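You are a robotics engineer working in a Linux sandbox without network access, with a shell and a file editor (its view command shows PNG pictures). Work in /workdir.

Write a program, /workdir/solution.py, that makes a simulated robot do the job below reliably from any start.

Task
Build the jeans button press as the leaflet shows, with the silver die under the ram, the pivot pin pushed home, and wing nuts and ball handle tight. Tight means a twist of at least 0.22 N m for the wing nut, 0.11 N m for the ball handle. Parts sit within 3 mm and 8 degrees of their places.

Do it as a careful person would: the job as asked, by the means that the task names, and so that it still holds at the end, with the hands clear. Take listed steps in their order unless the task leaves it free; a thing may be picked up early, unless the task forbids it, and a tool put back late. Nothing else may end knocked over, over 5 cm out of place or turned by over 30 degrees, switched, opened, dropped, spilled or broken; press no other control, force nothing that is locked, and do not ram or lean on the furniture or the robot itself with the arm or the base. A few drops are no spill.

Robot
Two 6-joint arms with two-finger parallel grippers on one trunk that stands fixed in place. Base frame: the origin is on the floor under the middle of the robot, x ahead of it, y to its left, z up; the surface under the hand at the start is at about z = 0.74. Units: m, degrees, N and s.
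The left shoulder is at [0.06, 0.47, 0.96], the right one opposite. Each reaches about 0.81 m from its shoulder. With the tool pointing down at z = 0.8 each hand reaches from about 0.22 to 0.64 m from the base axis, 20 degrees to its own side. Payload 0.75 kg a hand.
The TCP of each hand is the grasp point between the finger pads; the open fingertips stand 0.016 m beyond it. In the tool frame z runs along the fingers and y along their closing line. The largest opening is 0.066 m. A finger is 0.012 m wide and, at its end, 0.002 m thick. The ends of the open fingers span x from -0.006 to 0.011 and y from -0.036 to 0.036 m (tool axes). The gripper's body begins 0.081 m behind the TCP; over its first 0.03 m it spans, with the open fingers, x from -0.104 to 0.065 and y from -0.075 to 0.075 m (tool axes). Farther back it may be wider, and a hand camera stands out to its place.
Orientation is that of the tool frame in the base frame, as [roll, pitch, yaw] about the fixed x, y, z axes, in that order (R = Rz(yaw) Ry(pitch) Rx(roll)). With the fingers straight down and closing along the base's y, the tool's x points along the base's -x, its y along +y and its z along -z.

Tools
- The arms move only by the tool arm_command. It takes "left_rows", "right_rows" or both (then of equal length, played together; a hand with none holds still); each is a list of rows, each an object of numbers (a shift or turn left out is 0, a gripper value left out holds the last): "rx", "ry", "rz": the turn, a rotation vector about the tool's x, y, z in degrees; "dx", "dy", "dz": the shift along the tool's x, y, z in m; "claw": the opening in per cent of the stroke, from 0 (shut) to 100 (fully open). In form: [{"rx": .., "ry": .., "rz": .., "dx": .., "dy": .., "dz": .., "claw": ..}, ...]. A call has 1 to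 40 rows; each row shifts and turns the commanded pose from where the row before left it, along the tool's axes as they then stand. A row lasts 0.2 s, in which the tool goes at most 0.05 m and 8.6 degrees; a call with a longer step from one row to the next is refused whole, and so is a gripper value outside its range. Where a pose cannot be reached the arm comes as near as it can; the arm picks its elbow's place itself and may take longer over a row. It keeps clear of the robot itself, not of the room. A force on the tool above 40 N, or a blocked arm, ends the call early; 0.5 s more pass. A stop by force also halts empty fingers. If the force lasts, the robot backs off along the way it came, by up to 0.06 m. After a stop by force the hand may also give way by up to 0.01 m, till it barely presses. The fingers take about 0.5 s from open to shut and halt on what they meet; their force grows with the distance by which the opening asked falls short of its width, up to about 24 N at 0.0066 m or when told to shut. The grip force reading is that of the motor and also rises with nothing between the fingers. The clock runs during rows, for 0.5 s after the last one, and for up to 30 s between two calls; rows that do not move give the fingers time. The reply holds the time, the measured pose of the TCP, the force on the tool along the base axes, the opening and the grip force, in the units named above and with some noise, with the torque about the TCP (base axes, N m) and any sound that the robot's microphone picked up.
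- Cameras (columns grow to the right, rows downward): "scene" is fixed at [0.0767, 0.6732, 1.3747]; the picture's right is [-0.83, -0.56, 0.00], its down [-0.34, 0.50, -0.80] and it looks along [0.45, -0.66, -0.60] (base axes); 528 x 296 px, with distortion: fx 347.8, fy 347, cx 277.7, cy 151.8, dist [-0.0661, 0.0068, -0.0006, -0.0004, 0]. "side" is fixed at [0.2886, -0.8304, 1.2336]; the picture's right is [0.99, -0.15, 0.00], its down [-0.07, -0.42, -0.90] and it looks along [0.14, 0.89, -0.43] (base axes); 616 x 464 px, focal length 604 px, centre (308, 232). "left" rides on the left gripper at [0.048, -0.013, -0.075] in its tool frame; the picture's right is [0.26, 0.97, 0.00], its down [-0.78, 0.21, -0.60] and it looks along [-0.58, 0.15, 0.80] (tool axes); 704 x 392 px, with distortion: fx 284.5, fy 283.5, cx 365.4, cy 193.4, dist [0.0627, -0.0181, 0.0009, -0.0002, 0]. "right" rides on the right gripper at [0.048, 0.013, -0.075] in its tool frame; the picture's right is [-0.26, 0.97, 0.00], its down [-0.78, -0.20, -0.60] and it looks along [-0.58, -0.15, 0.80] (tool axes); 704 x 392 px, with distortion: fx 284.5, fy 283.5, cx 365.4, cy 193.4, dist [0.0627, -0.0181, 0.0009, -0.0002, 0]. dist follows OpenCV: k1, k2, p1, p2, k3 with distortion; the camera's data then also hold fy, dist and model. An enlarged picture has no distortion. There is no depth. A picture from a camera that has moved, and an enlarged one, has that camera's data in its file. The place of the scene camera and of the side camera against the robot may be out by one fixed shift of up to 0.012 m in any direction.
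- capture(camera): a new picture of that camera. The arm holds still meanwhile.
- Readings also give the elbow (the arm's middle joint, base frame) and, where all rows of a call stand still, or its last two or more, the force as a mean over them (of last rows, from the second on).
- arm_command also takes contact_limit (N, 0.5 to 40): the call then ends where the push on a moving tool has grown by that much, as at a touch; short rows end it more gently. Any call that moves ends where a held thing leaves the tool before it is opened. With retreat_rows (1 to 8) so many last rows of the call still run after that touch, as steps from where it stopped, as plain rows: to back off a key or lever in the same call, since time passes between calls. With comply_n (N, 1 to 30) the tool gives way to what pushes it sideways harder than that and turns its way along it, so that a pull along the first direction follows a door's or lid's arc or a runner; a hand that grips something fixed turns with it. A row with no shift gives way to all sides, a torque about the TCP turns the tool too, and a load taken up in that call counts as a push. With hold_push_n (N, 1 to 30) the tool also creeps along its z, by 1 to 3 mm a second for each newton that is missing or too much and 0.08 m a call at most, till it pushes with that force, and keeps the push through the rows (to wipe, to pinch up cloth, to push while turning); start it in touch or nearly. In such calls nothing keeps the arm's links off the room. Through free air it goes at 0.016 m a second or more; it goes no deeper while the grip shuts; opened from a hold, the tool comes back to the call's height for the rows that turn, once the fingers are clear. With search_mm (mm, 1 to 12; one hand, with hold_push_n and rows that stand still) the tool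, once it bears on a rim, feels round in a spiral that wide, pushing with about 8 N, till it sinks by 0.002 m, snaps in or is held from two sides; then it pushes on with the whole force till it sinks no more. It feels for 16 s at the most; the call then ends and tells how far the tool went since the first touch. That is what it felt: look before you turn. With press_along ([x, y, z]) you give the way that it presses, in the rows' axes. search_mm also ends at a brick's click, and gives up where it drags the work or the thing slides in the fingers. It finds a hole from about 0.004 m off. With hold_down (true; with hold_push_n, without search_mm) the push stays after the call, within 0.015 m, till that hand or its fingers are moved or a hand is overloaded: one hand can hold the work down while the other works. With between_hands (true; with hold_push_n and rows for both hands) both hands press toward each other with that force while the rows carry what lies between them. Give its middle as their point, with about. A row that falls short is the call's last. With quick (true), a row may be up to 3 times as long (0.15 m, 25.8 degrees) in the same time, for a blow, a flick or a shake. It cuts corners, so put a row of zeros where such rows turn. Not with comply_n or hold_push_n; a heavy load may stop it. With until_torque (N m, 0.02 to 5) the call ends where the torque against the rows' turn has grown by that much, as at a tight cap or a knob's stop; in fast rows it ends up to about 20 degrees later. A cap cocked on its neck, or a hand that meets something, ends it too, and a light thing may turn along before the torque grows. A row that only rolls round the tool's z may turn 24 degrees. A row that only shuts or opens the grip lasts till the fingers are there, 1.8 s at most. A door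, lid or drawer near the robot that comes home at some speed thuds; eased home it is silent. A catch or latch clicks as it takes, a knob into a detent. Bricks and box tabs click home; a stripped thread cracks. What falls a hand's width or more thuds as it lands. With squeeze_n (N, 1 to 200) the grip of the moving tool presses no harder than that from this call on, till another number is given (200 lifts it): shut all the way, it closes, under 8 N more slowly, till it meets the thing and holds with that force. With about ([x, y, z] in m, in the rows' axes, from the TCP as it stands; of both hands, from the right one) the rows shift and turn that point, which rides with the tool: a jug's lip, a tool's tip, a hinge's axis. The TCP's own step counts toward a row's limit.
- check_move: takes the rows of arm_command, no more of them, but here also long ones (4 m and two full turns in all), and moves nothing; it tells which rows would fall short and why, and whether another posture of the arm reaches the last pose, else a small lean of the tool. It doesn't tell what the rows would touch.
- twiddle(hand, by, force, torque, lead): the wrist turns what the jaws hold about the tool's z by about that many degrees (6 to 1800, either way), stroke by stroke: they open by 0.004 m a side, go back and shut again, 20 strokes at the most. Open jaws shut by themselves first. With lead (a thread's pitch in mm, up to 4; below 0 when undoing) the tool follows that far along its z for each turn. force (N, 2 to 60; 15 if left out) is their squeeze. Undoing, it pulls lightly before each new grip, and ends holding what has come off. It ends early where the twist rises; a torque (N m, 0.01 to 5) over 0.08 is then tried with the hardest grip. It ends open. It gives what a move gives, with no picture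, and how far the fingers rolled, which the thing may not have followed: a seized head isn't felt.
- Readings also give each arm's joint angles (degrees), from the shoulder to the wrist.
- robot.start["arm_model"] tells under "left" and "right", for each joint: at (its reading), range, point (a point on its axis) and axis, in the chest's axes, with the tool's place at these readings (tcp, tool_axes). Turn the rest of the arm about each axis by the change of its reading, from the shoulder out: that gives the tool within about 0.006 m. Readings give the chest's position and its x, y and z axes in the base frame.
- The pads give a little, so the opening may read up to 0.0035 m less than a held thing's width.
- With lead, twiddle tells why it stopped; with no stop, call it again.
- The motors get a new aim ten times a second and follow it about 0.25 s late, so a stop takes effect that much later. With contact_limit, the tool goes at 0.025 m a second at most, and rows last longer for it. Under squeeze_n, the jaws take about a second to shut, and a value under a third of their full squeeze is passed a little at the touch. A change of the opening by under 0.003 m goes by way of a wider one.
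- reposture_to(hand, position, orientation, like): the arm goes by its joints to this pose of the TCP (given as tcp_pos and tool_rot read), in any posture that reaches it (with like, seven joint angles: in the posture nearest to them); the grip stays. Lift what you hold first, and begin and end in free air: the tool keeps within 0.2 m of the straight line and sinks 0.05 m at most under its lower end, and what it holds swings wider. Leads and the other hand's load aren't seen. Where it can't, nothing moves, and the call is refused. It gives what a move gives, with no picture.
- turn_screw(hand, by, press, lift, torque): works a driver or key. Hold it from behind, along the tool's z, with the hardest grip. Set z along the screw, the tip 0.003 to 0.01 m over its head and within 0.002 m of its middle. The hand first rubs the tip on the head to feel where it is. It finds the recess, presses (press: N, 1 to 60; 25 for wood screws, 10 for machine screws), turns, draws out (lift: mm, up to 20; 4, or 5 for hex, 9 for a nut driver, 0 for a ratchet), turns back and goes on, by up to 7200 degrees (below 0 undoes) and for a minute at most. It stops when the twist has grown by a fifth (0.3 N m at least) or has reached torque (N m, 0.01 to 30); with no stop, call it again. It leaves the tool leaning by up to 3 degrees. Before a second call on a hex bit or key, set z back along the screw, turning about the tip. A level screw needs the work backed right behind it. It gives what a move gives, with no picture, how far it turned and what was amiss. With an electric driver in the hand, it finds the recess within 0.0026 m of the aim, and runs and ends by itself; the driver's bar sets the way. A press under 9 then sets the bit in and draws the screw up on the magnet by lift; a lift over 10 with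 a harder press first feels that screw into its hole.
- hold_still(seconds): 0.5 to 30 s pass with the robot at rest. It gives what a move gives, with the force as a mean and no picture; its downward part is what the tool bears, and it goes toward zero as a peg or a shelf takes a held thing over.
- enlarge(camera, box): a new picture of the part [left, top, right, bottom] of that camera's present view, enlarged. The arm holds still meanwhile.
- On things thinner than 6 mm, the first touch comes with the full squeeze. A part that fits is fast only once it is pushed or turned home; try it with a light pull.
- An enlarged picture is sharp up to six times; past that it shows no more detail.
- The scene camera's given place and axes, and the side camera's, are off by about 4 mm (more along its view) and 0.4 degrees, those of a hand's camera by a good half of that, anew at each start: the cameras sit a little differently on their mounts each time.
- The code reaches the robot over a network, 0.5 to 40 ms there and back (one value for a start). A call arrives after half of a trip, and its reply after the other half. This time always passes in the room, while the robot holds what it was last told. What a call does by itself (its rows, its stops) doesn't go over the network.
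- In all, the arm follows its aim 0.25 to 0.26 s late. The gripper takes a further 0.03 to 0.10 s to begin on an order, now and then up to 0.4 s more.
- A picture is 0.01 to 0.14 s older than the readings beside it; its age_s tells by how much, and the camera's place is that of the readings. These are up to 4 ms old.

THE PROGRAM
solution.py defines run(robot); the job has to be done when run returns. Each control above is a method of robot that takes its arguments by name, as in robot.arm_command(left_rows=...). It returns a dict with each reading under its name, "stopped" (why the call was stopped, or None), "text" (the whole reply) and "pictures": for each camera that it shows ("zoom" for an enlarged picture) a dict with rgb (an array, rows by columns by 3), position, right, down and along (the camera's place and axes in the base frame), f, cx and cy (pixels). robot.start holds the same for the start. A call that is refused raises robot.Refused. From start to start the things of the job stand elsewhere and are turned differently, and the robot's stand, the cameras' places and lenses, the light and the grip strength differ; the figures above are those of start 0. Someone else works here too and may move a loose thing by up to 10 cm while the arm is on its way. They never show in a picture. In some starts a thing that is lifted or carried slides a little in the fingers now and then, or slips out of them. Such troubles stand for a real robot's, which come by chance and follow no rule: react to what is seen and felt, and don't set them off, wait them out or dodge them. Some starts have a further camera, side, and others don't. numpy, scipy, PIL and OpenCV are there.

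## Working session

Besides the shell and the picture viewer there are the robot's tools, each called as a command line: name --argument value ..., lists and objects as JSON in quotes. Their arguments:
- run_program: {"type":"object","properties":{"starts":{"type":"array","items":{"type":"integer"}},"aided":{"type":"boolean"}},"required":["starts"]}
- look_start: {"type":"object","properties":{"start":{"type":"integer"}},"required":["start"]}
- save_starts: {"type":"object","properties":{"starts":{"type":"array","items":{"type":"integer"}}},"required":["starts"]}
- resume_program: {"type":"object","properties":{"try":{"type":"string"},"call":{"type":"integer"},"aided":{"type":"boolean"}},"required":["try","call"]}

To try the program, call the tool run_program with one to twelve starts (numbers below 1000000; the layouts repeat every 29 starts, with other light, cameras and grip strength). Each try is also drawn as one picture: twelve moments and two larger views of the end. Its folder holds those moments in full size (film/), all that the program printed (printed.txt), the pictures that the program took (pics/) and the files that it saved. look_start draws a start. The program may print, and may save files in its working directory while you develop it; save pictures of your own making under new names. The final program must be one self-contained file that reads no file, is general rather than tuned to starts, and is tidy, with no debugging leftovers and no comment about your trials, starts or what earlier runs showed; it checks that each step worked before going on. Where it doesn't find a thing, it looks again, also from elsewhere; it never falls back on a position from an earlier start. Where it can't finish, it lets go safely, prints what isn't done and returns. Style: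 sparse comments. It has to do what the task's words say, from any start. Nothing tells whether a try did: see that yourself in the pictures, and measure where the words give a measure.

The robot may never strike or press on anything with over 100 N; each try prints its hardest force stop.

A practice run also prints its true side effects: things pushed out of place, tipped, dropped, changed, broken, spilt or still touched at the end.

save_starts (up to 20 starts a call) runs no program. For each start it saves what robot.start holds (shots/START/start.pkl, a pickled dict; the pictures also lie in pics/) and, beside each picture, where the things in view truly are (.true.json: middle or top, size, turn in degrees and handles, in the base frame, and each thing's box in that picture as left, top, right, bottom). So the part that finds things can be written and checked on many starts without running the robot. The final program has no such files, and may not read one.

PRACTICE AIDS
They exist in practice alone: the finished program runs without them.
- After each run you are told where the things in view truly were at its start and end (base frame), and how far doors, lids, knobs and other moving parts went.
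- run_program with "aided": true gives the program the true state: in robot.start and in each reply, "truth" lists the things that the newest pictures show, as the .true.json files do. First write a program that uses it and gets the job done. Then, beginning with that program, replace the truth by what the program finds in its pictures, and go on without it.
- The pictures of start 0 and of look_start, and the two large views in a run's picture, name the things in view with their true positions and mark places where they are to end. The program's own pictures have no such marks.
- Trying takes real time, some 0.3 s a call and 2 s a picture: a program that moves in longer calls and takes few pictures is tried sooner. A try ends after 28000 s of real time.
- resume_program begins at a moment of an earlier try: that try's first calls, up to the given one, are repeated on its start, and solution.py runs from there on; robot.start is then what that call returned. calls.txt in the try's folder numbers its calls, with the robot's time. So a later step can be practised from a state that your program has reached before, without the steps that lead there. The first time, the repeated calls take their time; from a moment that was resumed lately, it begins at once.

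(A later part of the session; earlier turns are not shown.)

```bash
cd /workdir && cat src/job.py
```

```text
PARK = (0.24, 0.52, 1.05)
# Where each hand looks to take in its side of the board: ahead of the base and outward from it, and the picture's spin.
SURVEY = ((-0.18, 0.34, 0), (-0.05, 0.38, 0), (0.1, 0.33, 0), (0.1, 0.07, 0), (-0.16, 0.04, 0), (-0.08, 0.12, 100), (-0.02, 0.2, -110))
HALVES = ((0.03, 0, 0.53, 0.5), (0.47, 0, 0.97, 0.5))
TIGHT = {'wing nut': 0.22, 'ball': 0.11}
LOOSE = ('lever', 'pin', 'ball')
PITCH, JOINT_DRAG = 0.001, 0.08


class Seat:
    """Where a part belongs on its target (mm), how deep it goes past the rim, and how far off it still finds its way in."""

    def __init__(self, kind, target, place, depth, capture, short=0.0, lead=(0, 0, 0), R=None):
        self.kind, self.target, self.local = kind, target, at(np.eye(4), *place, R)
        self.depth, self.capture, self.short, self.lead = depth / 1000, capture / 1000, short / 1000, np.divide(lead, 1000)
        self.twist = {'frame': 0.4, 'lever': 1.0, 'pin': 2.0}.get(kind, 6) * DEG
        self.slant = {'frame': 1.0, 'ram': 1.2, 'lever': 1.5}.get(kind, 2.5) * DEG

    @property
    def P(self):
        return self.target.T @ self.local

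    @property
    def way(self):
        return -self.P[:3, 2]

    def judge(self, stance, space):
        """What it costs that the camera cannot see the seat from this stance, or that a threaded part cannot be turned far."""
        rim = apply(stance.P, self.lead + UP * (self.depth - self.short + 0.001))
        cost = 1.5 * (self.target is space.scene.base and self.kind != 'frame' and space.scene.hidden(rim, space.arm.eye(stance.lifted)[:3, 3]))
        if self.kind in TIGHT:
            short = 12 - len(arc(space, stance.T, stance.q, stance.P, stance.opening, 12))
            cost += 0.3 * short + 0.5 * max(short - 6, 0)
        return cost

    def station(self, P):
        spins, out = 1 if SPINS.get(self.kind) == 1 else 24, P[:3, 2]
        return Station(shifted(P, out * self.short), out * (self.depth - self.short + 0.012), spins, 0.003, seat=self.judge)


class Mover:
    """Moves the two arms about the scene, one at a time."""

    def __init__(self, robot):
        self.robot, self.scene = robot, Scene()
        self.arms = [Arm(robot, side) for side in ('left', 'right')]
        base, frame, lever = self.scene.base, self.scene.frame, self.scene.lever
        seats = ([Seat('frame', base, (5, 13, 20), 19, 1.3)]
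                 + [Seat('washer', base, (x, 13, 29.9), 9.1, 1.6, 5.5) for x in (-80, 90)]
                 + [Seat('wing nut', base, (x, 13, 31.9), 7.1, 1.4, 5.5) for x in (-80, 90)]
                 + [Seat('silver die', frame, (-30, 0, 0.5), 9.4, 1.2), Seat('brass die', base, (-45, -35, 10.6), 9.4, 1.2),
                    Seat('black die', base, (15, -35, 10.6), 9.4, 1.2), Seat('spring', frame, (-30.2, 0, 109), 6, 1.8),
                    Seat('ram', frame, (-30.2, 0, 62), 73, 1.8), Seat('lever', frame, (-40.2, 0, 148.2), 21.8, 0.9, lead=(68, 0, 0)),
                    Seat('pin', frame, (28, 17.6, 158.2), 31, 1.4, 6, R=rot([math.pi / 2, 0, 0])),
                    Seat('ball', lever, (-72, 0, 7.7), 8.3, 1.4, 6.7)])
        for part, seat in zip(self.scene.parts, seats):
            part.seat = seat

    def space(self, arm, *but):
        return Space(self.scene, arm, self.scene.points(*but))

    def go(self, arm, q, **options):
        part, G = arm.held or (None, None)
        space = self.space(arm, part)
        if not arm.in_step:
            arm.resync()
        if arm.heavy:
            goals = [q] + [arm.turned_to(q[:3] + np.radians([0, k, -2 * k]), arm.fk(q)[:3, :3], q) for k in (1, 2, 3)]
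            paths = (space.carry(arm.q, goal, arm.hold, G, toil) for toil in (0.97, 1.1) for goal in goals if goal is not None)
            path, options = next(filter(None, paths), None), {'rest': True}
        else:
            path = q is not None and space.route(arm.q, q, arm.width, part and (part.shape, G))
        if not path:
            stash(noway=(arm.side, arm.q, q, arm.width, part and (part.kind, G)), errors=arm.errors, parts=[(p.kind, p.T) for p in self.scene.things(part)])
            raise Setback('no free way')
        note('go', arm.side, len(path), np.degrees(q))
        arm.parked = False
        arm.drive(path, pace=0.025 if part else 0.04, corners=len(path) < 12, **options)
        if np.abs(arm.q - path[-1]).max() > 8 * DEG:
            raise Setback('the arm did not get there')

    def parking(self, arm):
        return arm.ik(pose(tool_axes(0.3 * arm.sign, 0), np.multiply(PARK, (1, arm.sign, 1))))

    def use(self, arm):
        """Parks every other arm."""
        for other in self.arms:
            if other is not arm and not other.parked:
                self.go(other, self.parking(other))
                other.parked = True

    def widest(self, arm, poses, least, *but):
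        """The widest useful opening that is free at these poses."""
        space = self.space(arm, *but)
        need = min([0.004] + [space.gap(T, least) - 0.0003 for T in poses])
        for opening in np.minimum(least + np.array([0.014, 0.009, 0.004]), STROKE):
            if min(space.gap(T, opening) for T in poses) > need:
                return opening
        return least

    def reach(self, arm, T, entry):
        """Brings the fingers along their own line to T."""
        for back, pace in ((entry - 0.014, 0.012), (0.014, 0.008), (0.002, 0.005)):
            arm.slide(shifted(T, -T[:3, 2] * back), pace=pace)
            if back > 0.01 and not arm.settle(shifted(T, -T[:3, 2] * back), 0.0035 if back > 0.015 else 0.002):
                break
        else:
            arm.settle(T)
        if np.linalg.norm(arm.miss(T, TIP)[0]) > 0.0035:
            raise Setback('something is in the way')

    def withdraw(self, arm, distance=0.04):
        """Draws the fingers back along their own line, or else upward."""
        T = arm.tool
        for way, share in itertools.product((-T[:3, 2], unit(UP - T[:3, 2]), UP), (1, 0.6)):
            path = arm.line(shifted(T, way * distance * share))
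            if path:
                return arm.drive(path, pace=0.012)
        arm.drive([arm.q - (0, distance / 0.5, 0, 0, 0, 0)], pace=0.012)


class Lookout(Mover):
    """Finds things and measures where they are."""

    def survey(self):
        """Calibrates both arms over the board, and finds the base and all the parts."""
        scene, shift = self.scene, self.wander()
        for arm in self.arms:
            arm.resync()
            arm.drive([self.parking(arm)], opening=STROKE)
            arm.parked = True
        pictures = [*self.robot.start['pictures'].values(), self.robot.capture(camera='scene')['pictures']['scene']]
        scene.base.T = spot_base([View(picture) for picture in pictures])
        scene.board.T = scene.holders.T = pose(None, scene.base.T[:3, 3])
        views, bases = [], []
        for arm in self.arms:
            own = self.scan(arm, shift)
            arm.calibrate(own)
            bases.append(find_base([arm.locate(view) for view in own if view.dist.any()]))
            views += own
        arm.shift(*np.round((bases[0] - bases[1])[:2, 3] / GRID) * GRID)
        views = [view.arm.locate(view) for view in views]
        scene.base.T = bases[0]
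        scene.board.T = scene.holders.T = find_board([view for view in views if view.dist.any()], bases[0][:3, 3])
        self.seek(scene.parts, views)
        for one, other in (scene.parts[1:3], scene.parts[3:5]):
            if one.T is None or other.T is not None and (one.centre - other.centre) @ scene.base.T[:3, 0] > 0:
                one.T, other.T = other.T, one.T

    def wander(self):
        """A new shift for the places from which the board is scanned."""
        self.scans = getattr(self, 'scans', -1) + 1
        return min(self.scans, 1) * 0.05 * rot_z(2.4 * self.scans)[:, 1]

    def scan(self, arm, shift):
        """Pictures of this arm's side of the board."""
        self.use(arm)
        views, space = [], self.space(arm)
        for x, y, spin in SURVEY:
            point = self.scene.board.T[:3, 3] + shift + (x, y * arm.sign, 0)
            for slant, yaw, distance in itertools.product((12, 20, 28, 36, 44), (0, 15, 30), (0.31, 0.35, 0.39)):
                T = arm.facing(point, distance, -yaw * DEG * arm.sign, slant * DEG, spin * DEG * arm.sign)
                q = arm.ik(T, reach=0.58)
                if q is not None and T[2, 3] > 0.97 and T[0, 3] > 0.18 and min(space.gap(T, STROKE), space.forearm(q)) > 0.012:
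                    self.go(arm, q, rest=True, opening=STROKE)
                    whole = arm.look()
                    views += [whole] + [arm.enlarged(np.multiply(box, (whole.w, whole.h) * 2)) for box in HALVES]
                    break
        return views

    def viewers(self, point, count):
        """Brings one arm after another to see the point, each time from a new side."""
        options, rays = [], []
        for arm, slant, yaw, distance, spin in itertools.product(self.arms, (15, 30, 42, 55), range(0, 360, 30), (0.25, 0.32), (0, 90, -90)):
            T = arm.facing(point, distance, yaw * DEG, slant * DEG, spin * DEG)
            if T[2, 3] > 0.9 and T[0, 3] > 0.2 and T[1, 3] * arm.sign > -0.25:
                options.append((float(strain(arm, T)) + abs(slant - 35) / 40 + 5 * distance, arm, T, unit(arm.eye(T)[:3, 3] - point)))
        spaces = {arm: self.space(arm) for arm in self.arms}
        for _ in range(count):
            options.sort(key=lambda option: option[0] + 0.3 * option[1].parked + sum(12 * max(option[3] @ ray - 0.7, 0) for ray in rays))
            for cost, arm, T, ray in options:
                q = arm.solve(T)[0]
                if cost < 6 and min(spaces[arm].gap(T, STROKE), spaces[arm].forearm(q)) > 0.015 and not self.scene.hidden(point + ray * 0.035, point + ray * 0.25):
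                    rays.append(ray)
                    self.use(arm)
                    self.go(arm, q, rest=True, opening=STROKE)
                    yield arm
                    break

    def seek(self, wanted, views=()):
        """Finds parts that are missing or in doubt: in the pictures at hand, by a closer look, then all over the board."""
        scene, views, seen, spots = self.scene, list(views), [], []
        for turn in range(5):
            doubtful = [part for part in scene.parts if part.doubtful and all(math.dist(part.centre[:2], other[:2]) > 0.04 for other in seen)]
            places, fresh = [part.centre for part in doubtful] + spots, len(views)
            if doubtful and not turn:
                self.use(None)
            for part in doubtful:
                part.T, part.doubtful = None, False
            missing = [part for part in scene.parts if part.T is None]
            if not any(part in wanted or part in doubtful for part in missing):
                break
            for place in places:
                if all(math.dist(place[:2], other[:2]) > 0.04 for other in seen):
                    seen.append(np.r_[place[:2], scene.support(place) + 0.01])
                    for arm in self.viewers(seen[-1], 2):
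                        views += filter(None, (arm.look(), arm.zoom(seen[-1:], 0.1)))
            if len(views) == fresh and (turn or not views):
                shift = self.wander()
                views += [view for arm in self.arms for view in self.scan(arm, shift)]
            for part in missing:
                if part.kind in TINTS:
                    part.T = find_tinted(scene, views, part)
            spots = Search(scene, [view for view in views if not view.dist.any()]).find([part for part in missing if part.kind not in TINTS])
            note('seek', turn, len(views), 'missing', [p.kind for p in scene.parts if p.T is None], 'doubtful', [p.kind for p in scene.parts if p.doubtful], len(spots))
        for part in scene.parts:
            part.doubtful = False

    def seek_press(self):
        base = self.scene.base
        T = find_base([arm.look() for arm in self.viewers(base.centre + UP * 0.01, 3)])
        self.scene.move(base, T if T[:3, 0] @ base.T[:3, 0] > 0 else T @ pose(rot_z(math.pi)))
        base.doubtful = False

    def blockers(self, part, eye, T):
        found, ray = [], apply(T, part.shape.middle) - eye
        for other in self.scene.things(part):
            share = np.clip((other.centre - eye) @ ray / (ray @ ray), 0, 1)
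            if np.linalg.norm(other.centre - eye - share * ray) < other.shape.radius + part.shape.radius:
                found.append((other.shape, other.T, -0.0002))
        return found

    def refit(self, arm, part, prior, reach, starts=(), enough=0.6):
        """Fits a part in a new close picture, from its last pose and if need be from others; returns as fit_shape does."""
        view = arm.zoom(apply(part.T, part.shape.corners), 0.012)
        if view is None:
            return part.T, 0.0, 0
        blockers = self.blockers(part, view.T[:3, 3], part.T)
        fits = [fit_shape([view], part.shape, part.T, prior, reach, blockers)]
        if fits[0][1] < enough:
            fits += [fit_shape([view], part.shape, T, prior, reach, blockers) for T in starts]
        T, share, count = max(fits, key=lambda fit: fit[1] * fit[2] / (fit[2] + 15))
        note('  fit', part.kind, (apply(T, part.shape.middle) - part.centre) * 1e3, np.degrees(rotvec(T[:3, :3] @ part.T[:3, :3].T)), share, count, len(fits))
        stash(kind=part.kind, T0=part.T, T=T, views=[(view.T, view.n)])
        return T, share, count

    def verify(self, arm, part):
        """Measures a loose part from near by, and tells whether it is still there."""
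        tilt = 1.5 if part.kind in ('frame', 'lever', 'ram', 'pin') else 0.4
        starts = [shifted(part.T, rot_z(k * math.pi / 3)[:, 0] * 0.007) for k in range(6)]
        T, share, count = self.refit(arm, part, leeway((3, 3, 0.4 + tilt / 2), (tilt, tilt, 8)), 0.005, starts, 0.52)
        part.doubtful = share < 0.47
        if not part.doubtful:
            part.T = T
        return not part.doubtful

    def gauge(self, arm):
        """Measures how the part sits in the fingers."""
        part, G = arm.held
        centre = apply(inv(G) @ arm.hold.G, arm.hold.centre)
        view = arm.zoom(apply(arm.tool @ G, part.shape.corners), 0.008)
        if view is None or arm.width < arm.hold.width - 0.006:
            raise Setback('the %s has slipped' % part.kind)
        due, axes = view.tool @ G, view.tool[:3, :3]
        blockers, prior = self.blockers(part, view.T[:3, 3], due), leeway((1, 0.3, 0.7), (1, 1.5, 1), axes)
        if len(edge_points(view, part.shape, due, blockers, 260)[0]) < 0.7 * len(edge_points(view, part.shape, due, (), 260)[0]):
            note('  gauge: hidden')
            return

        def tried(pivot, x, z, spin=0):
            start = shifted(turned(due @ pose(rot_z(spin * DEG)), apply(due, centre), axes[:, 1] * pivot * DEG), axes @ (x, 0, z) / 1000)
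            T, share, _ = fit_shape([view], part.shape, start, prior, 0.003, blockers, pivot=centre)
            return share - 0.008 * abs(pivot) ** 0.8 - 0.012 * math.hypot(x, z) ** 0.6, share, T
< truncated lines 276-741 >
        arm, T = orbit.arm, orbit.pose(self.axis(ball), spin)
        self.come_to(arm, ball, arm.solve(shifted(T, -T[:3, 2] * 0.035), orbit.joints(self.axis(ball), spin))[0], orbit.hold.width + SLACK)
        self.reach(arm, orbit.pose(self.axis(ball), spin), 0.035)

    def grip(self, orbit):
        orbit.arm.jaws(0)
        if abs(orbit.arm.width - orbit.hold.width) > 0.004:
            raise Setback('missed the ball')

    def tighten(self, turner, S, spin, goal):
        """Turns on in small steps till the twist is reached or the stroke ends; returns the spin and the greatest steady twist."""
        arm, twists, least = turner.arm, [0.0, 0.0], turner.arm.width - 0.0035
        while spin > turner.low and min(twists[-2:]) < goal and len(twists) < (34 if max(twists[-3:]) > 0.12 else 16) and arm.width > least:
            before, spin = turner.joints(S, spin), spin - (1 if twists[-1] >= goal else 4) * DEG
            q = turner.joints(S, spin)
            low, high = arm.band(q)
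            arm.order(q + np.where(np.abs(q - before) < 0.1 * DEG, (low + high) / 2, np.where(q > before, high, low)))
            twists.append(turner.twist)
        note('  twists', ' '.join('%.2f' % t for t in twists[2:]), 'width', arm.width * 1e3, 'miss', (arm.fk(turner.joints(S, spin)) - arm.tool)[:3, 3] * 1e3)
        arm.resync()
        return spin, max(map(min, zip(twists, twists[1:])))

    def screw_nut(self, nut):
        for _ in range(5):
            if not nut.snug:
                self.run_nut_down(nut)
            twist = self.tighten_nut(nut)
            nut.snug = twist > 0.14
            if twist > 1.45 * TIGHT[nut.kind]:
                return
        raise Setback('the wing nut does not get tight')

    def come_over(self, nut, fork, spin):
        nut.forks.append(fork)
        T = fork.pose(nut.T, spin, fork.OPENING)
        note('  ' + type(fork).__name__, fork.arm.side, fork.tilt / DEG, fork.yaw / DEG, fork.high / DEG, fork.price, 'slope', T[2, 1])
        self.come_to(fork.arm, nut, fork.arm.solve(shifted(T, -T[:3, 2] * 0.035))[0], fork.OPENING)

    def run_nut_down(self, nut):
        """Turns a wing nut on by half turns till it comes to a stop on its washer."""
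        fork = plan_fork([self.space(arm, nut) for arm in self.arms], nut.seat.P, nut.forks)
        arm, spin, stops = fork.arm, fork.high - 90 * DEG, 0
        self.come_over(nut, fork, spin)
        self.reach(arm, fork.pose(nut.T, spin, PASSING), 0.035)
        for count in range(26):
            S, wings, near = nut.T, fork.wings(nut.T), nut.height < 0.002 or nut.turns > 4.4
            # Near the washer the strokes end at two places in turn, so that wings that have stayed behind look it.
            start, end, quick = min(wings - 15 * DEG, fork.high), fork.low + 30 * DEG * (near and count % 2), count > 0 and not near
            arm.drive(fork.way(S, spin, start, PASSING), pace=0.08, free=False, quick=True)
            arm.settle(fork.pose(S, start, PASSING), 0.002, fork.point(PASSING), 4)
            arm.jaws(DRIVING)
            try:
                arm.drive(fork.way(S, start, end, DRIVING), pace=0.08 if quick else 0.03, free=False, until_torque=0.16 if near else 0.22, quick=quick)
                spin, stiff = end, fork.twist > 0.22 or arm.miss(fork.pose(S, end, DRIVING), fork.point(DRIVING))[0][2] < -0.0045
            except Halted as halt:
                spin, stiff = fork.spin, not isinstance(halt, Parted)
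            note('  stroke', count, 'near' if near else '', 'STIFF' if stiff else '', 'from', (fork.high - start) / DEG, 'by', (start - spin) / DEG, 'twist %.2f' % fork.twist, 'width', arm.width * 1e3,
                 'miss', arm.miss(fork.pose(S, spin, DRIVING), fork.point(DRIVING))[0] * 1e3)
            turns = max(wings - LAG - spin, 0) / (2 * math.pi)
            nut.turns += turns
            nut.T = due = at(S, 0, 0, -np.clip(nut.height, 0, PITCH * turns) * 1000, rot_z(-2 * math.pi * turns))
            arm.drive(fork.way(S, spin, spin + 20 * DEG, PASSING), pace=0.03, free=False)
            spin += 20 * DEG
            arm.jaws(PASSING)
            if stiff or near or count % 4 == 0:
                self.aim(arm, nut.seat.target, nut.centre)
                self.watch(arm, nut)
                lag = wrap(2 * (heading(nut.T) - heading(due))) / 2
                stops = stops + 1 if stiff or abs(lag) > 19 * DEG else 0
                note('  lag', lag / DEG, 'turns', nut.turns)
                tell(nut.kind)
                if stops > (0 if nut.height < 0.001 else 1 if nut.height < 0.0018 else 5):
                    nut.snug = True
                    return self.withdraw(arm, 0.035)
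        raise Setback('the wing nut does not go down')

    def tighten_nut(self, nut):
        """One stroke with the fingers shut on the hub; returns the twist that was reached."""
        wrench = plan_wrench([self.space(arm, nut) for arm in self.arms], nut.T, nut.forks)
        arm, wings = wrench.arm, heading(nut.T)
        self.come_over(nut, wrench, wrench.high)
        change = wrap(2 * (heading(nut.T) - wings)) / 2
        if abs(change) > 25 * DEG:
            raise Setback('the wings do not stand as expected')
        wrench.high, wrench.low = wrench.high + change, wrench.low + change
        self.reach(arm, wrench.pose(nut.T, wrench.high, wrench.OPENING), 0.035)
        arm.jaws(0)
        note('  hub', arm.width * 1e3, 'miss', arm.miss(wrench.pose(nut.T, wrench.high, wrench.OPENING), TIP)[0] * 1e3)
        if not 0.011 < arm.width < 0.021:
            raise Setback('missed the hub of the wing nut')
        spin, twist = self.tighten(wrench, shifted(nut.T, -UP * 0.003), wrench.high, 1.85 * TIGHT[nut.kind])
        nut.T = nut.T @ pose(rot_z(min(spin + 20 * DEG - wrench.high, 0)))
        arm.jaws(wrench.OPENING + 0.004)
        self.withdraw(arm, 0.035)
        self.watch(arm, nut)
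        tell(nut.kind)
        return twist

    def screw_ball(self, ball):
        """Runs the ball down its stud stroke by stroke, and tightens it."""
        choices = orbits([self.space(arm, ball) for arm in self.arms], ball.seat.P)
        orbit = max(choices, key=lambda orbit: min((orbit.high - orbit.low) / DEG, 240) - 20 * orbit.price
                    - 40 * sum(orbit.hold.resembles(other) for other in ball.failed))
        ball.failed.append(orbit.hold)
        note('  orbit', orbit.hold.arm.side, orbit.hold.pitch / DEG, orbit.hold.flip, (orbit.high - orbit.low) / DEG, orbit.price)
        arm = orbit.arm
        self.enter(ball, orbit, orbit.high)
        skews, idle, stiff, firm = [], [JOINT_DRAG], False, 0
        while ball.turns < 14:
            S, drag = self.axis(ball), np.median(idle[-7:])
            arm.settle(orbit.pose(S, orbit.high), 0.0013, tries=4)
            self.grip(orbit)
            if stiff:
                spin, twist = self.tighten(orbit, S, orbit.high, drag + 1.7 * TIGHT[ball.kind])
                arm.jaws(orbit.hold.width + SLACK)
                firm = firm + 1 if twist > drag + 1.3 * TIGHT[ball.kind] else 0
                if firm > 2 or firm and twist >= drag + 1.7 * TIGHT[ball.kind] and ball.turns > 5.5:
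                    return self.withdraw(arm, 0.035)
            else:
                spin, twist = self.run_down(orbit, S, np.mean(skews or [np.zeros(3)], 0), 150 if ball.turns < 4.3 else 60, drag + 0.1)
            note('  stroke', ball.turns, 'stiff' if stiff else '', 'by', (orbit.high - spin) / DEG, 'twist %.2f' % twist, 'drag %.2f' % drag, 'miss', arm.miss(orbit.pose(S, spin), TIP)[0] * 1e3)
            ball.turns += max(orbit.high - spin, 0.1) / (2 * math.pi)
            stiff = twist > drag + 0.1
            idle += [twist] * (not stiff)
            gauging = len(skews) < 2 and spin == orbit.low
            if gauging:
                self.watch(arm, ball)
            last = self.axis(ball)
            arm.drive(orbit.way(last, spin, orbit.high), pace=0.03)
            self.watch(arm, ball)
            if gauging:
                skews.append((last - self.axis(ball))[:3, 3] * (1, 1, 0))
            tell(ball.kind)
        raise Setback('the ball does not get tight')

    def run_down(self, orbit, S, skew, longest, limit):
        """One quick stroke, in pieces of at most so many degrees, till the twist passes the limit; returns the last spin and twist."""
        arm, spin = orbit.arm, orbit.high
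        for end in np.linspace(orbit.high, orbit.low, 2 + int((orbit.high - orbit.low) / (longest * DEG)))[1:]:
            try:
                arm.drive(orbit.way(S, spin, end, skew), pace=0.03, free=False, until_torque=0.15)
                spin, twist = end, orbit.twist
            except Halted:
                arm.resync()
                spin, twist = spin + 0.5 - (spin + 0.5 - heading(inv(S) @ arm.tool @ orbit.hold.G)) % (2 * math.pi), 1.0
            note('   piece', (orbit.high - spin) / DEG, twist)
            if twist > limit:
                break
        arm.jaws(orbit.hold.width + SLACK)
        return spin, twist

    def measure_pin(self, pin, arm):
        """How far the pin stands out from home, as seen from this arm's pose or else from another."""
        seat, frame = pin.seat, self.scene.frame
        for arm in itertools.chain([arm] if arm else [], self.viewers(apply(seat.P, (0, 0, 0.045)), 3)):
            self.aim(arm, frame, apply(seat.P, (0, 0, 0.03)))
            view = arm.zoom(apply(seat.P, [(0, 0, 0.02), (0, 0, 0.08)]), 0.015)
            T, share = fit_pin(view, seat.P, self.blockers(pin, view.T[:3, 3], seat.P)) if view else (None, 0)
            if share > 0.45:
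                pin.T = T
                short = (apply(inv(seat.P) @ T, (0, 0, 0.041)) - (0, 0, 0.041))
                note('  pin', short * 1e3, share)
                tell('pin', 'lever')
                return short[2]
            note('  pin not seen', share)
        pin.built, pin.doubtful = False, True
        raise Setback('the pin is not in the fork')

    def push_home(self, pin):
        """Pushes the pin on with the fingertips, then squeezes its head toward the far cheek, which puts no load on the press."""
        frame, arm, home = self.scene.frame, next((arm for arm in self.arms if not arm.parked), None), False
        for _ in range(6):
            short = self.measure_pin(pin, arm)
            if home and short < 0.0025:
                return
            pinch = short < 0.0125
            arm, local, q = plan_pin([self.space(arm, pin) for arm in self.arms], frame.T, pinch, max(short, 0))
            self.use(arm)
            self.go(arm, q)
            arm.jaws(STROKE if pinch else 0, 200 if pinch else 10)
            self.aim(arm, frame, apply(frame.T, local[:3, 3]))
            T, way = frame.T @ local, pin.seat.way
            if pinch:
                self.reach(arm, shifted(T, -way * short / 2), 0.04)
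                arm.jaws(0.046 + short / 2)
                arm.slide(T, pace=0.003, free=False)
                arm.jaws(0.039)
                note('  pinch', arm.width * 1e3)
                home = 0.0443 < arm.width < 0.0475
                arm.resync()
                arm.jaws(0.058)
            else:
                self.reach(arm, shifted(T, -way * (short + 0.005)), 0.04)
                arm.slide(shifted(T, -way * 0.003), pace=0.003, free=False)
                note('  shove', arm.miss(T, TIP)[0] * 1e3)
                arm.slide(shifted(arm.tool, -way * 0.008), pace=0.004)
            self.withdraw(arm)
        raise Setback('the pin does not go home')

    def centre_lever(self, ball):
        """Sets the lever straight in its fork, where turning the ball has left it to one side."""
        lever = self.scene.lever
        for turn in range(3):
            for arm in self.viewers(apply(lever.T, (0, 0, 0.02)), 1):
                self.aim(arm, lever, apply(lever.T, (-0.04, 0, 0.01)))
            off = apply(inv(lever.seat.P) @ lever.T, (-0.072, 0, 0))[1]
            note('  lever off', off * 1e3)
            tell('lever', 'ball', 'pin')
            if abs(off) < 0.002 or turn == 2:
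                return arm
            orbit = min(orbits([self.space(arm, ball) for arm in self.arms], ball.seat.P), key=lambda orbit: orbit.price)
            arm, spin = orbit.arm, (orbit.high + orbit.low) / 2
            self.enter(ball, orbit, spin)
            T = orbit.pose(self.axis(ball), spin)
            self.grip(orbit)
            arm.settle(shifted(T, -lever.seat.P[:3, 1] * off), 0.0006, tries=6)
            arm.resync()
            arm.jaws(orbit.hold.width + SLACK)
            self.withdraw(arm, 0.035)

    def mount(self, part):
        """One step of the leaflet, from however far it has got."""
        if part.T is None:
            self.seek([part])
        if part.T is None:
            raise Setback('the %s is not to be found' % part.kind)
        if not part.built:
            self.insert(part)
            checkpoint(self, '%din' % self.scene.parts.index(part))
        if part.kind == 'wing nut':
            self.screw_nut(part)
        elif part.kind == 'pin':
            self.push_home(part)
        elif part.kind == 'ball':
            self.screw_ball(part)

    def look_over(self):
        pin, ball = self.scene.parts[-2:]
        if self.measure_pin(pin, self.centre_lever(ball)) > 0.0025:
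            self.push_home(pin)

    def persist(self, step, *arguments):
        """Carries a step out, taking it up again after each setback; returns whether it worked."""
        for attempt in range(7):
            try:
                if attempt and step != self.survey:
                    self.let_go()
                    if self.scene.base.doubtful:
                        self.seek_press()
                    self.seek([part for part in self.scene.parts if part.doubtful])
                step(*arguments)
                return True
            except Exception as trouble:
                print('setback:', trouble)
                blame(trouble)
        return False

    def finish(self):
        """Leaves the hands empty and clear."""
        for _ in range(3):
                if any(arm.held or not arm.in_step for arm in self.arms):
                    self.let_go()
                return self.use(None)
            for arm in self.arms:
                    if not arm.parked:
                        self.withdraw(arm)

    def build(self):
        """Does the job; returns what is left undone."""
        undone = list(self.scene.parts)
        if self.persist(self.survey):
            checkpoint(self, 'survey')
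            self.persist(self.stage)
            while undone and self.persist(self.mount, undone[0]):
                undone.pop(0)
        checked = not undone and self.persist(self.look_over)
        self.finish()
        return [part.kind for part in undone] + ['the last check'] * (not checked)
```

```bash
cd /workdir && sed -n 274,520p src/job.py
```

```text
            T, share, _ = fit_shape([view], part.shape, start, prior, 0.003, blockers, pivot=centre)
            return share - 0.008 * abs(pivot) ** 0.8 - 0.012 * math.hypot(x, z) ** 0.6, share, T

        fits = [tried(pivot, 0, 0, spin) for pivot in (0, -8, 8) for spin in range(0, 60, 6 if part.kind == 'pin' else 60)]
        if max(fit[1] for fit in fits) < 0.6:
            down = unit(-axes[2, ::2])
            fits += [tried(pivot, *down * far) for pivot in (0, -9, 9, -18, 18) for far in range(4, 33 if part.shape.radius > 0.04 else 13, 4)]
        if max(fit[1] for fit in fits) < 0.6:
            fits += [tried(*start) for start in itertools.product(range(-36, 37, 9), (-5, 0, 5), (-5, 0, 5, 10))]
        _, share, T = max(fits, key=lambda fit: fit[0])
        note('  gauge', part.kind, (apply(T, centre) - apply(due, centre)) @ axes * 1e3, np.degrees(rotvec(T[:3, :3] @ due[:3, :3].T)) @ axes, share, len(fits))
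        stash(kind=part.kind, T0=due, T=T, views=[(view.T, view.n)])
        if share < 0.35:
            raise Setback('the %s cannot be made out in the fingers' % part.kind)
        part.T, arm.held = T, (part, inv(view.tool) @ T)

    def aim(self, arm, target, point):
        """Measures where the press, and the target on it, lie as this arm sees them near that point."""
        scene, base = self.scene, self.scene.base
        views = [view for view in (arm.look(), arm.zoom([point], 0.03)) if view]
        scene.move(base, matched(pose(None, (*base.T[:2, 3], BOARD_Z)), base.T))
        if scene.frame.built:
            scene.move(scene.frame, scene.frame.seat.P)
        built = [base] + [part for part in scene.parts if part.built]
        fixed = [part for part in built if part.kind not in LOOSE and part.kind != 'wing nut']
        shape, pivot = joined([(part.shape, inv(base.T) @ part.T) for part in fixed]), apply(inv(base.T), point)
        blockers = [(arm.held[0].shape, views[0].tool @ arm.held[1], 0.0005)] if arm.held else []
        blockers += [(part.shape, part.T, 0.001) for part in built if part not in fixed]

        def tried(x, y, yaw):
            T = turned(at(base.T, x, y, 0), point, UP * yaw * DEG)
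            T = fit_shape(views[:1], shape, T, leeway((4, 4, 1.2), (0.3, 0.3, 2)), 0.007, blockers, 500, pivot)[0]
            return fit_shape(views, shape, T, leeway((1, 1, 0.7), (0.2, 0.2, 1)), 0.0015, blockers, 500, pivot)

        fits = [tried(0, 0, 0)]
        if fits[0][1] < 0.6 and fits[0][2] >= 60:
            fits += [tried(*start) for start in ((9, 0, 0), (-9, 0, 0), (0, 9, 0), (0, -9, 0), (0, 0, 4), (0, 0, -4))]
        T, share, count = max(fits, key=lambda fit: fit[1] * fit[2] / (fit[2] + 30))
        note('  aim', (apply(T, pivot) - point) * 1e3, np.degrees(rotvec(T[:3, :3] @ base.T[:3, :3].T)), share, count, len(fits))
        if count >= 60 and share > 0.4:
            scene.move(base, T)
        elif count >= 200:
            base.doubtful = True
            raise Setback('the press is not where it was')
        blockers = blockers[:bool(arm.held)] + [(part.shape, part.T, -0.0002 if part in fixed else 0.001) for part in built if part is not target]
        pivot = apply(inv(target.T), apply(base.T, pivot))
        if target is scene.lever:
            T, share, count = self.fit_lever(views, blockers, pivot)
        else:
            T, share, count = fit_shape(views, target.shape, target.T, leeway(0.4, (0.15, 0.15, 0.4)), 0.001, blockers, 500, pivot)
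        note('  aim', target.kind, (apply(T, pivot) - apply(target.T, pivot)) * 1e3, np.degrees(rotvec(T[:3, :3] @ target.T[:3, :3].T)), share, count)
        stash(kind=target.kind, T0=target.T, T=T, views=[(v.T, v.n) for v in views])
        if share > 0.4:
            scene.move(target, T)

    def fit_lever(self, views, blockers, pivot):
        """The lever's pose in the fork, where it has some play."""
        seat, fits = self.scene.lever.seat, []
        prior, hole = leeway((2.5, 4, 1.2), (1, 1, 1.5), seat.P[:3, :3]), apply(seat.P, seat.lead + UP * 0.01)
        for yaw, along in itertools.product((0, -1.5, 1.5, -3, 3), (0, -3, 3)):
            start = turned(at(seat.P, along, 0, 0), hole, UP * yaw * DEG)
            fits.append(fit_shape(views, SHAPES['lever'], start, prior, 0.003, blockers, 400, pivot, seat.P))
        return max(fits, key=lambda fit: fit[1])

    def confirm(self, arm, part):
        """Makes sure by sight that the part sits where it was put on its seat."""
        seat, local = part.seat, inv(part.seat.P) @ part.T
        starts = [(0, 0, 0, rot_z(spin * DEG)) for spin in range(20, 180, 20) if part.kind == 'wing nut'] + [(0, 0, 5)]
        for k, arm in enumerate(itertools.chain([arm, arm], self.viewers(part.centre, 2))):
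            if k:
                self.aim(arm, seat.target, part.centre)
            part.T = seat.P @ local
            T, share, count = self.refit(arm, part, leeway(1.5, (1, 1, 4)), 0.003, [at(part.T, *start) for start in starts], 0.5)
            if count >= 45 and share > 0.45:
                off, part.T = np.linalg.norm(apply(T, part.shape.middle) - part.centre), T
                if off < 0.0035:
                    return
                if k > 1:
                    raise Setback('the %s is not quite in its place' % part.kind)
        part.doubtful = True
        raise Setback('the %s is not in its place' % part.kind)


class Handler(Lookout):
    """Picks parts up, and puts them down or in."""

    def pick(self, part, stance):
        hold, arm = stance.hold, stance.hold.arm
        part.failed.append(hold)
        self.use(arm)
        self.go(arm, stance.q_entry)
        arm.jaws(self.widest(arm, [between(stance.T, stance.entry, k / 2) for k in range(3)], stance.opening, part))
        before = part.T
        if not self.verify(arm, part):
            part.failed.pop()
            raise Setback('the %s is not where it was' % part.kind)
        if part.kind not in SPINS:
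            part.T = matched(part.T, before)
        P, part.doubtful = part.T @ inv(before) @ stance.P, True
        T = P @ inv(hold.G)
        self.reach(arm, T, hold.entry)
        if hold.grip[3] < 1:
            arm.slide(shifted(T, -UP * 0.003), pace=0.003, free=False)
            arm.resync()
        arm.jaws(0, 10 if part.kind == 'washer' else 200)
        note('  width', arm.width * 1e3, 'of', hold.width * 1e3, 'off', apply(inv(T), arm.tool[:3, 3]) * 1e3)
        if not hold.width - 0.005 < arm.width < hold.width + 0.003:
            raise Setback('missed the ' + part.kind)
        lying = part.T if part.kind == 'lever' else matched(part.T, P)
        slip = apply(inv(arm.tool) @ lying, hold.centre) - apply(hold.G, hold.centre)
        arm.held, arm.hold, arm.stance = (part, shifted(hold.G, slip * (1, 0, 1))), hold, stance
        self.lift(arm, stance.rise)
        self.gauge(arm)

    def lift(self, arm, rise):
        if arm.heavy:
            path = [arm.turned_to(arm.q[:3] - (0, 0, share * rise[2] / Chain.FORE), arm.tool[:3, :3], arm.q) for share in (0.2, 0.4, 0.6, 0.8, 1)]
            arm.drive([q for q in path if q is not None] or [arm.q], free=False)
        else:
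            arm.slide(shifted(arm.tool, rise), pace=0.008)

    def hover(self, arm, T, way):
        """Brings the tool to a little before T, so that it comes on from there."""
        gap = (T[:3, 3] - arm.tool[:3, 3]) @ way
        if arm.heavy:
            return self.lift(arm, UP * (0.013 - gap)) if gap < 0.008 else None
        if gap < 0.011:
            arm.slide(shifted(arm.tool, way * (gap - 0.016)), pace=0.006)
        arm.slide(shifted(T, -way * (0.009 if abs(way[2]) > 0.5 else 0.006)), pace=0.004)

    def probe(self, arm, seat, P):
        """Feeds the held part toward P, its pose at the rim; returns whether it went in, and where it met the rim."""
        way, G = seat.way, arm.held[1]
        T, point = P @ inv(G), apply(G, seat.lead)
        self.hover(arm, T, way)
        side = np.linalg.svd([way])[2][1:]
        stalls, fixes, met, trace = 0, 0, None, []
        for _ in range(60):
            shift, turn = arm.miss(T, point)
            swing = arm.levers(point)[:3, 1]
            swung = unit(swing) @ way > 0.8
            line = unit(swing) if swung else way
            gap = shift @ way
            aside = shift - line * gap / (line @ way)
            trace.append('%.1f/%.1f' % (np.linalg.norm(aside) * 1e3, gap * 1e3))
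            if stalls < 3 and (gap > -0.001 or met is None):
                met = way * gap - shift
            if gap < -0.0025 or stalls > (5 if seat.kind in TIGHT and gap < -0.0004 else 8):
                break
            askew = abs(turn[2]) > seat.twist or np.linalg.norm(turn[:2]) > seat.slant
            care = weights(0.3, 0.5 * seat.slant / DEG, line, 2.5, 0.6 * seat.twist / DEG)
            if gap > 0.0015 and fixes < 14 and (askew or np.linalg.norm(aside) > 0.0006 + 0.1 * max(gap - 0.004, 0)):
                arm.nudge(aside + line * min(gap - 0.004, 0), turn, point, care)
                fixes += 1
                trace[-1] += 'T'
                continue
            push = np.eye(6)[1] * 0.0018 / np.linalg.norm(swing)
            if stalls > 2:
                sway = 0.002 * np.array([math.cos(2.4 * stalls), math.sin(2.4 * stalls)]) @ side + shift - way * gap
                J = arm.levers(point)[:3] * (1, not swung, not swung, 1, 1, 0)
                arm.step(J.T @ np.linalg.solve(J @ J.T + 1e-3 * np.eye(3), sway + way * 0.0018 * (not swung)) + push * swung, False)
                trace[-1] += 'W'
            elif swung:
                arm.step(push, gap > 0.003, 0.7)
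            else:
                care = weights(0.4, 0.6 * seat.slant / DEG, way, 0.7, 0.6 * seat.twist / DEG)
                arm.nudge(aside * (gap > 0) + way * 0.0025, turn * (gap > 0), point, care, gap > 0.003)
            gain = gap - arm.miss(T, point)[0] @ way
            stalls = stalls + 1 if stalls > 2 or (gap < 0.0025 and gain < 0.0004) else 0
        note('  probe', ' '.join(trace), 'met', met * 1e3, 'turn', np.degrees(turn))
        low, high = {'wing nut': (-0.0048, 0.0018), 'ball': (-0.009, 0.0018)}.get(seat.kind, (-1, -0.0025))
        return low < gap < high, met

    def lower(self, arm, P):
        """Lowers the frame toward P, its pose at the tips of the studs; returns as probe does.

        The shoulder cannot lift it out there. So the wrist is set first, for the place to which one joint alone then swings it.
        """
        G = arm.held[1]
        T, point, holes = P @ inv(G), G[:3, 3], apply(G, [(-0.085, 0, 0), (0.085, 0, 0)])
        fall = 1 if arm.fitted(T, point, [0, 1, 2, 3, 4, 5])[1] > arm.q[1] + 0.8 * DEG else 2
        q = arm.fitted(T, point, sorted({0, fall, 2, 3, 4, 5}))
        if angle_between(arm.fk(q), T) > 3.5 * DEG:
            raise Setback('the frame cannot be held level over the studs')
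        q[fall] = arm.q[1] if fall == 1 else q[2] - 2 * DEG
        arm.drive([q], pace=0.006, free=False, rest=True)
        stalls, fixes, begun, met, trace = 0, 0, False, np.zeros(3), []
        for _ in range(60):
            q = arm.fitted(T, point, [fall, 3, 4, 5])
            trim = (q - arm.q) * (0, 0, 0, 1, 1, 1)
            aside = (apply(arm.fk(q - trim), holes) - apply(arm.fk(q), holes)) * (1, 1, 0)
            gaps = (apply(arm.tool, holes) - apply(T, holes))[:, 2]
            trace.append('%.1f/%.1f' % (np.linalg.norm(aside, axis=1).max() * 1e3, gaps.mean() * 1e3))
            if gaps.min() > -0.001 and stalls < 3:
                met = aside.mean(0)
            if gaps.max() < -0.003 or stalls > (9 if gaps.min() > 0.003 else 6 if fall == 1 else 3):
                break
            if gaps.min() > 0.0015 and fixes < (14 if begun else 8) and np.linalg.norm(aside, axis=1).max() > (0.0009 if begun else 0.0005):
                arm.ease(0.55 * trim, fall)
                fixes += 1
                trace[-1] += 'T'
                continue
            push = np.clip(0.35 * gaps.min(), 0.0018, 0.007) / -arm.levers(point)[2, fall]
            arm.step(np.eye(6)[fall] * push, gaps.min() > 0.003 and stalls < 4, 0.75 if fall == 1 else 0.5)
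            gain = gaps.mean() - (apply(arm.tool, point) - apply(T, point))[2]
            stalls, begun = stalls + 1 if gain < 0.0006 else 0, True
        note('  lower', fall, ' '.join(trace), 'met', met * 1e3, 'gaps', gaps * 1e3, 'turn', np.degrees(arm.miss(T, point)[1]))
        return gaps.max() < -0.003, met

    def peek(self, arm, ball):
        """Holds the ball aside, so that the camera sees the end of the lever."""
        seat, G, frame, space = ball.seat, arm.held[1], self.scene.frame, self.space(arm, ball)
        marks = apply(seat.P, [(x, y, 0) for x in (-0.01, 0.01) for y in (-0.006, 0.006)] + [UP * seat.depth])
        over = shifted(matched(seat.P, arm.tool @ G), UP * (seat.depth + 0.016)) @ inv(G)
        for far, yaw in itertools.product((0.012, 0.022, 0.032, 0.045, 0.06), range(0, 360, 30)):
            T = shifted(over, rot_z(yaw * DEG)[:, 0] * far)
            view, screens = arm.outlook(T), ((ball.shape, T @ G), (fingers(32), T), (frame.shape, frame.T))
            if view.inside(view.project(marks), 25).all() and not any(
                    shape.hides(apply(inv(U), marks), apply(inv(U), view.T[:3, 3]), 0.003).any() for shape, U in screens):
                path = space.gap(T, arm.width, (ball.shape, G)) > 0.006 and arm.line(T)
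                if path:
                    note('  peek', far * 1e3, yaw)
                    return arm.drive(path, pace=0.008, rest=True)

    def feed(self, arm, part):
        """Feeds the held part into its seat, trying nearby places till it goes in."""
        seat = part.seat
        side = np.linalg.svd([seat.way])[2][1:]
        spots = np.stack(np.meshgrid(*[np.arange(-12, 13) * 0.0003] * 2), -1).reshape(-1, 2)
        chance = (1 + np.sum(spots ** 2, 1) / 0.001 ** 2) ** -2.5

        def caught(place):
            return np.exp(-(np.linalg.norm(spots - place, axis=-1) / seat.capture) ** 4)

        for _ in range(7):
            self.gauge(arm)
            if part.kind == 'ball':
                self.peek(arm, part)
            self.aim(arm, seat.target, apply(seat.P, seat.lead) - seat.way * seat.depth)
            way, G = seat.way, arm.held[1]
            P = seat.P if SPINS.get(part.kind) == 1 else matched(seat.P, arm.tool @ G)
            T = shifted(P, -way * seat.short) @ inv(G)
            if arm.ik(T, arm.q) is None or self.space(arm, part).gap(T, arm.width) < -0.002:
                raise Setback('the %s has shifted too far in the fingers' % part.kind)
            offset = spots[np.argmax(caught(spots[:, None]) @ chance)] @ side
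            rim = shifted(P, offset - way * seat.depth)
            inside, met = self.lower(arm, rim) if arm.heavy else self.probe(arm, seat, rim)
```

```bash
cd /workdir && sed -n 520,745p src/job.py
```

```text
            inside, met = self.lower(arm, rim) if arm.heavy else self.probe(arm, seat, rim)
            if inside and (self.start_thread if part.kind in TIGHT else self.push_in)(arm, part, shifted(P, (offset + met) / 2)):
                return
            chance *= 1 - 0.8 * caught(side @ (offset + met))
            self.hover(arm, shifted(P, -way * (seat.depth + 0.006)) @ inv(G), way)
        raise Setback('the %s does not go in' % part.kind)

    def push_in(self, arm, part, P):
        """Takes a part that is past the rim on toward P; returns whether it is in far enough to be let go."""
        seat = part.seat
        P, lead = shifted(P, -seat.way * seat.short), seat.lead if part.kind in ('frame', 'lever') else arm.hold.centre
        if part.kind == 'pin':
            arm.slide(P @ inv(arm.held[1]), pace=0.004, free=False)
        patience, allowed = {'pin': (2, 0.015), 'frame': (5, 0.0045)}.get(part.kind, (8, 0.003))
        return self.press(arm, P, seat.way, lead, 0 if seat.short else 0.0015, patience) < allowed

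    def start_thread(self, arm, part, P):
        """Turns the held part on its stud as far as the arm can, with a light push; returns whether the thread has caught."""
        now = arm.tool @ arm.held[1]
        S = matched(shifted(P, UP * (now[2, 3] - P[2, 3] - 0.0015)), now)
        path = arc(self.space(arm, part), S @ inv(arm.held[1]), arm.q, S, arm.stance.opening, 24)
        note('  start thread', len(path) * 6)
        if path:
            arm.drive(path, pace=0.014, free=False)
        part.turns = len(path) * ARC / (2 * math.pi)
        return self.threaded(arm, part)

    def threaded(self, arm, part):
        """Pulls lightly: a part on its thread stays where it is, or brings along what it is screwed to."""
        seat, G, ball = part.seat, arm.held[1], part.kind == 'ball'
        start, stud, lever, frame = arm.tool, seat.P[:3, 3], self.scene.lever, self.scene.frame
        if ball:
            start = shifted(start, UP * max(stud[2] + seat.short - (start @ G)[2, 3], 0))
            arm.slide(start, pace=0.004, free=False)
            target, hinge, turns = lever, lever.seat.lead + UP * 0.01, (0.3, 2, 2)
        else:
            target, hinge, turns = frame, apply(inv(frame.T), stud) * (-1.4, 0, 0), (0.4, 1, 0.3)

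        def found(view, starts, shift):
            blockers = [(part.shape, view.tool @ G, 0.001)] + [(frame.shape, frame.T, 0)] * ball
            fits = [fit_shape([view], target.shape, T, leeway(shift, turns, T[:3, :3]), 0.0015, blockers, 400, hinge) for T in starts]
            return max(fits, key=lambda fit: fit[1])

        first, centre = arm.look(), apply(target.T, hinge)
        before = found(first, [turned(target.T, centre, UP * yaw * DEG) for yaw in ((0, -1, 1, -2, 2, -3, 3) if ball else (0,))], 0.7)[0]
        start, tip, way, pull = arm.tool, apply(before @ inv(target.T), stud), UP, UP * 0.008
        if ball:
            way, side = unit(np.cross(tip - first.T[:3, 3], before[:3, 0])), lever.seat.P[:3, 1]
            off = (tip - lever.seat.P[:3, 3]) @ side
            pull = max((UP * rise + side * np.clip(aside, -0.004 - off, 0.004 - off) for rise in (0.006, 0.009) for aside in (-0.005, 0.005)),
                       key=lambda pull: abs(pull @ way))
        arm.slide(shifted(start, pull), pace=0.004, free=False)
        if ball:
            arm.settle(shifted(start, pull), 0.0015, G[:3, 3], 3)
        moved = (arm.tool @ G - start @ G)[:3, 3]
        caught = not ball and moved[2] < 0.0018
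        note('  pull', pull * 1e3, 'moved', moved * 1e3, 'seen', moved @ way * 1e3)
        if not caught and abs(moved @ way) > 0.0015:
            swing = np.cross(tip - centre, moved) / np.sum((tip - centre) ** 2)
            after, share, count = found(arm.look(), [turned(before, centre, swing * k) for k in (0, 0.5, 1)], 0.4)
            followed = (apply(after @ inv(before), tip) - tip) @ way / (moved @ way)
            caught = share > 0.35 and followed > 0.5
            note('  followed', followed, share, count)
        tell(part.kind)
        if caught:
            arm.slide(start, pace=0.004, free=False)
        return caught

    def press(self, arm, P, way, lead, beyond, patience=2):
        """Moves the held part on toward P till it is there or stuck; returns how far it is short."""
        T, point, stalls, trace = P @ inv(arm.held[1]), apply(arm.held[1], lead), 0, []
        side = np.linalg.svd([way])[2][1:]
        for _ in range(50):
            shift, turn = arm.miss(T, point)
            gap = shift @ way
            trace.append('%.1f/%.1f' % (np.linalg.norm(shift - way * gap) * 1e3, gap * 1e3))
            if gap < 0.0005 - beyond or stalls > (1 if gap < 0.0015 else 2 if gap < 0.0025 else patience):
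                break
            sway = 0.003 * (stalls > 2) * np.array([math.cos(2.4 * stalls), math.sin(2.4 * stalls)]) @ side
            arm.nudge(0.5 * (shift - way * gap) + sway + way * np.clip(0.6 * gap, 0.0018, 0.005 if stalls < 2 else 0.003), 0.5 * turn,
                      point, weights(0.5, 1, way, 0.7, 0.6 if arm.heavy else 2), False, 0.75)
            stalls = stalls + 1 if gap - arm.miss(T, point)[0] @ way < 0.0004 else 0
        note('  press', ' '.join(trace), 'turn', np.degrees(turn))
        return gap

    def release(self, arm):
        part, G = arm.held
        T = arm.tool
        opening = self.widest(arm, [T, shifted(T, -T[:3, 2] * 0.02)], arm.stance.opening, part)
        part.T, part.doubtful, arm.held = T @ G, True, None
        arm.resync()
        arm.jaws(opening)
        note('  let go', (arm.tool[:3, 3] - T[:3, 3]) * 1e3, opening * 1e3)
        self.withdraw(arm, arm.hold.entry)

    def put_down(self, part, stance):
        arm = stance.hold.arm
        arm.stance = stance
        self.go(arm, stance.q_over)
        with contextlib.suppress(Setback):
            self.gauge(arm)
        G = arm.held[1]
        P = stance.P if part.kind in SPINS else matched(stance.P, arm.tool @ G)
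        T = P @ inv(G)
        if arm.line(T) is None or self.space(arm, part).gap(T, arm.width) < -0.002:
            T = shifted(stance.T, UP * (apply(stance.P, part.shape.corners)[:, 2].min() - apply(stance.T @ G, part.shape.corners)[:, 2].min()))
        self.hover(arm, T, -UP)
        self.press(arm, T @ G, -UP, stance.hold.centre, 0.001)
        self.release(arm)
        part.T = P if P[2, 2] < 0.7 else pose(rot_z(heading(P)), (*P[:2, 3], BOARD_Z))
        if not self.verify(arm, part):
            raise Setback('the %s has not stayed as it was put down' % part.kind)

    def fetch(self, part):
        """Brings the part to just before its seat; returns the arm."""
        for _ in range(5):
            pick, put, last = plan_transfer(self.scene, self.arms, part, part.seat.station(part.seat.P))
            self.pick(part, pick)
            if last:
                put.hold.arm.stance = put
                self.go(put.hold.arm, put.q_over)
                return put.hold.arm
            self.put_down(part, put)
            part.failed.pop()
        raise Setback('no way to bring the %s to its place' % part.kind)

    def insert(self, part):
        arm = self.fetch(part)
        self.feed(arm, part)
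        self.leave_seated(arm, part)

    def leave_seated(self, arm, part):
        """Lets go of a part on its seat, and makes sure that it is there."""
        if arm.held:
            self.release(arm)
        seat = part.seat
        part.T, part.doubtful = seat.P if SPINS.get(part.kind) == 1 else matched(seat.P, part.T), False
        if part.kind in TIGHT or part.kind == 'pin':
            part.T = shifted(part.T, -seat.way * seat.short)
        if part.kind != 'pin':
            self.confirm(arm, part)
        part.built = True
        tell(part.kind)

    def stage(self):
        """Moves parts out from where the press will stand in the way of the hands."""
        goals = {self.scene.base: self.scene.base.T}
        for part in self.scene.parts:
            P = goals[part.seat.target] @ part.seat.local
            if len(goals) > 1 and part.T is not None:
                coming = np.vstack([apply(T, other.shape.skin) for other, T in goals.items()][1:])
                move = plan_transfer(self.scene, self.arms, part, part.seat.station(P), coming)
                if move:
                    note('=== staging', part.kind)
                    self.pick(part, move[0])
                    self.put_down(part, move[1])
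                    part.failed.pop()
            goals[part] = P

    def let_go(self):
        """After a setback: puts down what is held and gets the fingers clear."""
        for arm in self.arms:
            if arm.parked:
                continue
            arm.resync()
            part = arm.held and arm.held[0]
            if part:
                with contextlib.suppress(Halted):
                    arm.jaws(0)
                part.T, part.doubtful = arm.tool @ arm.held[1], True
                if arm.width > 0.001:
                    self.set_aside(arm, part)
                    continue
                arm.held = None
            if self.space(arm).gap(arm.tool, arm.width) < 0.015:
                arm.jaws(self.widest(arm, [arm.tool], arm.width + 0.008 * (arm.width > 0.001)))
                self.withdraw(arm)
            if part and np.linalg.norm(part.T[:3, 3] - part.seat.P[:3, 3]) < part.seat.depth + 0.025:
                with contextlib.suppress(Setback):
                    self.leave_seated(arm, part)

    def set_aside(self, arm, part):
        stance = arm.stance
        way, off = unit(stance.rise), stance.P[:3, 3] + stance.rise - part.T[:3, 3]
        if off @ way > 0 and np.linalg.norm(np.cross(off, way)) < 0.03:
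            if part.kind in TIGHT and np.linalg.norm(part.T[:3, 3] - part.seat.P[:3, 3]) < 0.01 and self.threaded(arm, part):
                return self.leave_seated(arm, part)
            self.lift(arm, way * (off @ way))
        self.put_down(part, plan_put(self.scene, part, arm))


class Builder(Handler):
    """Builds the press."""

    def axis(self, part):
        return pose(part.seat.P[:3, :3], part.T[:3, 3])

    def watch(self, arm, part, reach=0.005):
        """Measures a part on its stud."""
        seat, nut = part.seat, part.kind == 'wing nut'
        starts = [at(part.T, 0, 0, 0, rot_z(spin * DEG)) for spin in range(15, 180, 15) if nut]
        starts += [matched(at(seat.P, 0, y, z), part.T) for y in ((0,) if nut else (0, -5, 5)) for z in (0, 3, 6)]
        T, share, count = self.refit(arm, part, leeway((2, 2, 1), (0.4, 0.4, 12)), reach, starts, 0.62 if nut else 0.5)
        if share > 0.38:
            part.T = matched(pose(seat.P[:3, :3], T[:3, 3]), T)
            note('  watch: off', (T[:3, 3] - seat.P[:3, 3]) * 1e3)
        elif count >= 45:
            part.built = False
            self.confirm(arm, part)
            part.built = True
            raise Setback('the %s was not to be seen from the hand that turns it' % part.kind)

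    def come_to(self, arm, part, q, opening):
        """Brings an arm near a part on its stud, and measures that part from there."""
        self.use(arm)
        self.go(arm, q)
        arm.jaws(opening)
        self.aim(arm, part.seat.target, part.centre)
        self.watch(arm, part, 0.005 if part.kind == 'wing nut' else 0.008)

    def enter(self, ball, orbit, spin):
        """Brings the open fingers round the ball."""
        arm, T = orbit.arm, orbit.pose(self.axis(ball), spin)
        self.come_to(arm, ball, arm.solve(shifted(T, -T[:3, 2] * 0.035), orbit.joints(self.axis(ball), spin))[0], orbit.hold.width + SLACK)
        self.reach(arm, orbit.pose(self.axis(ball), spin), 0.035)
```

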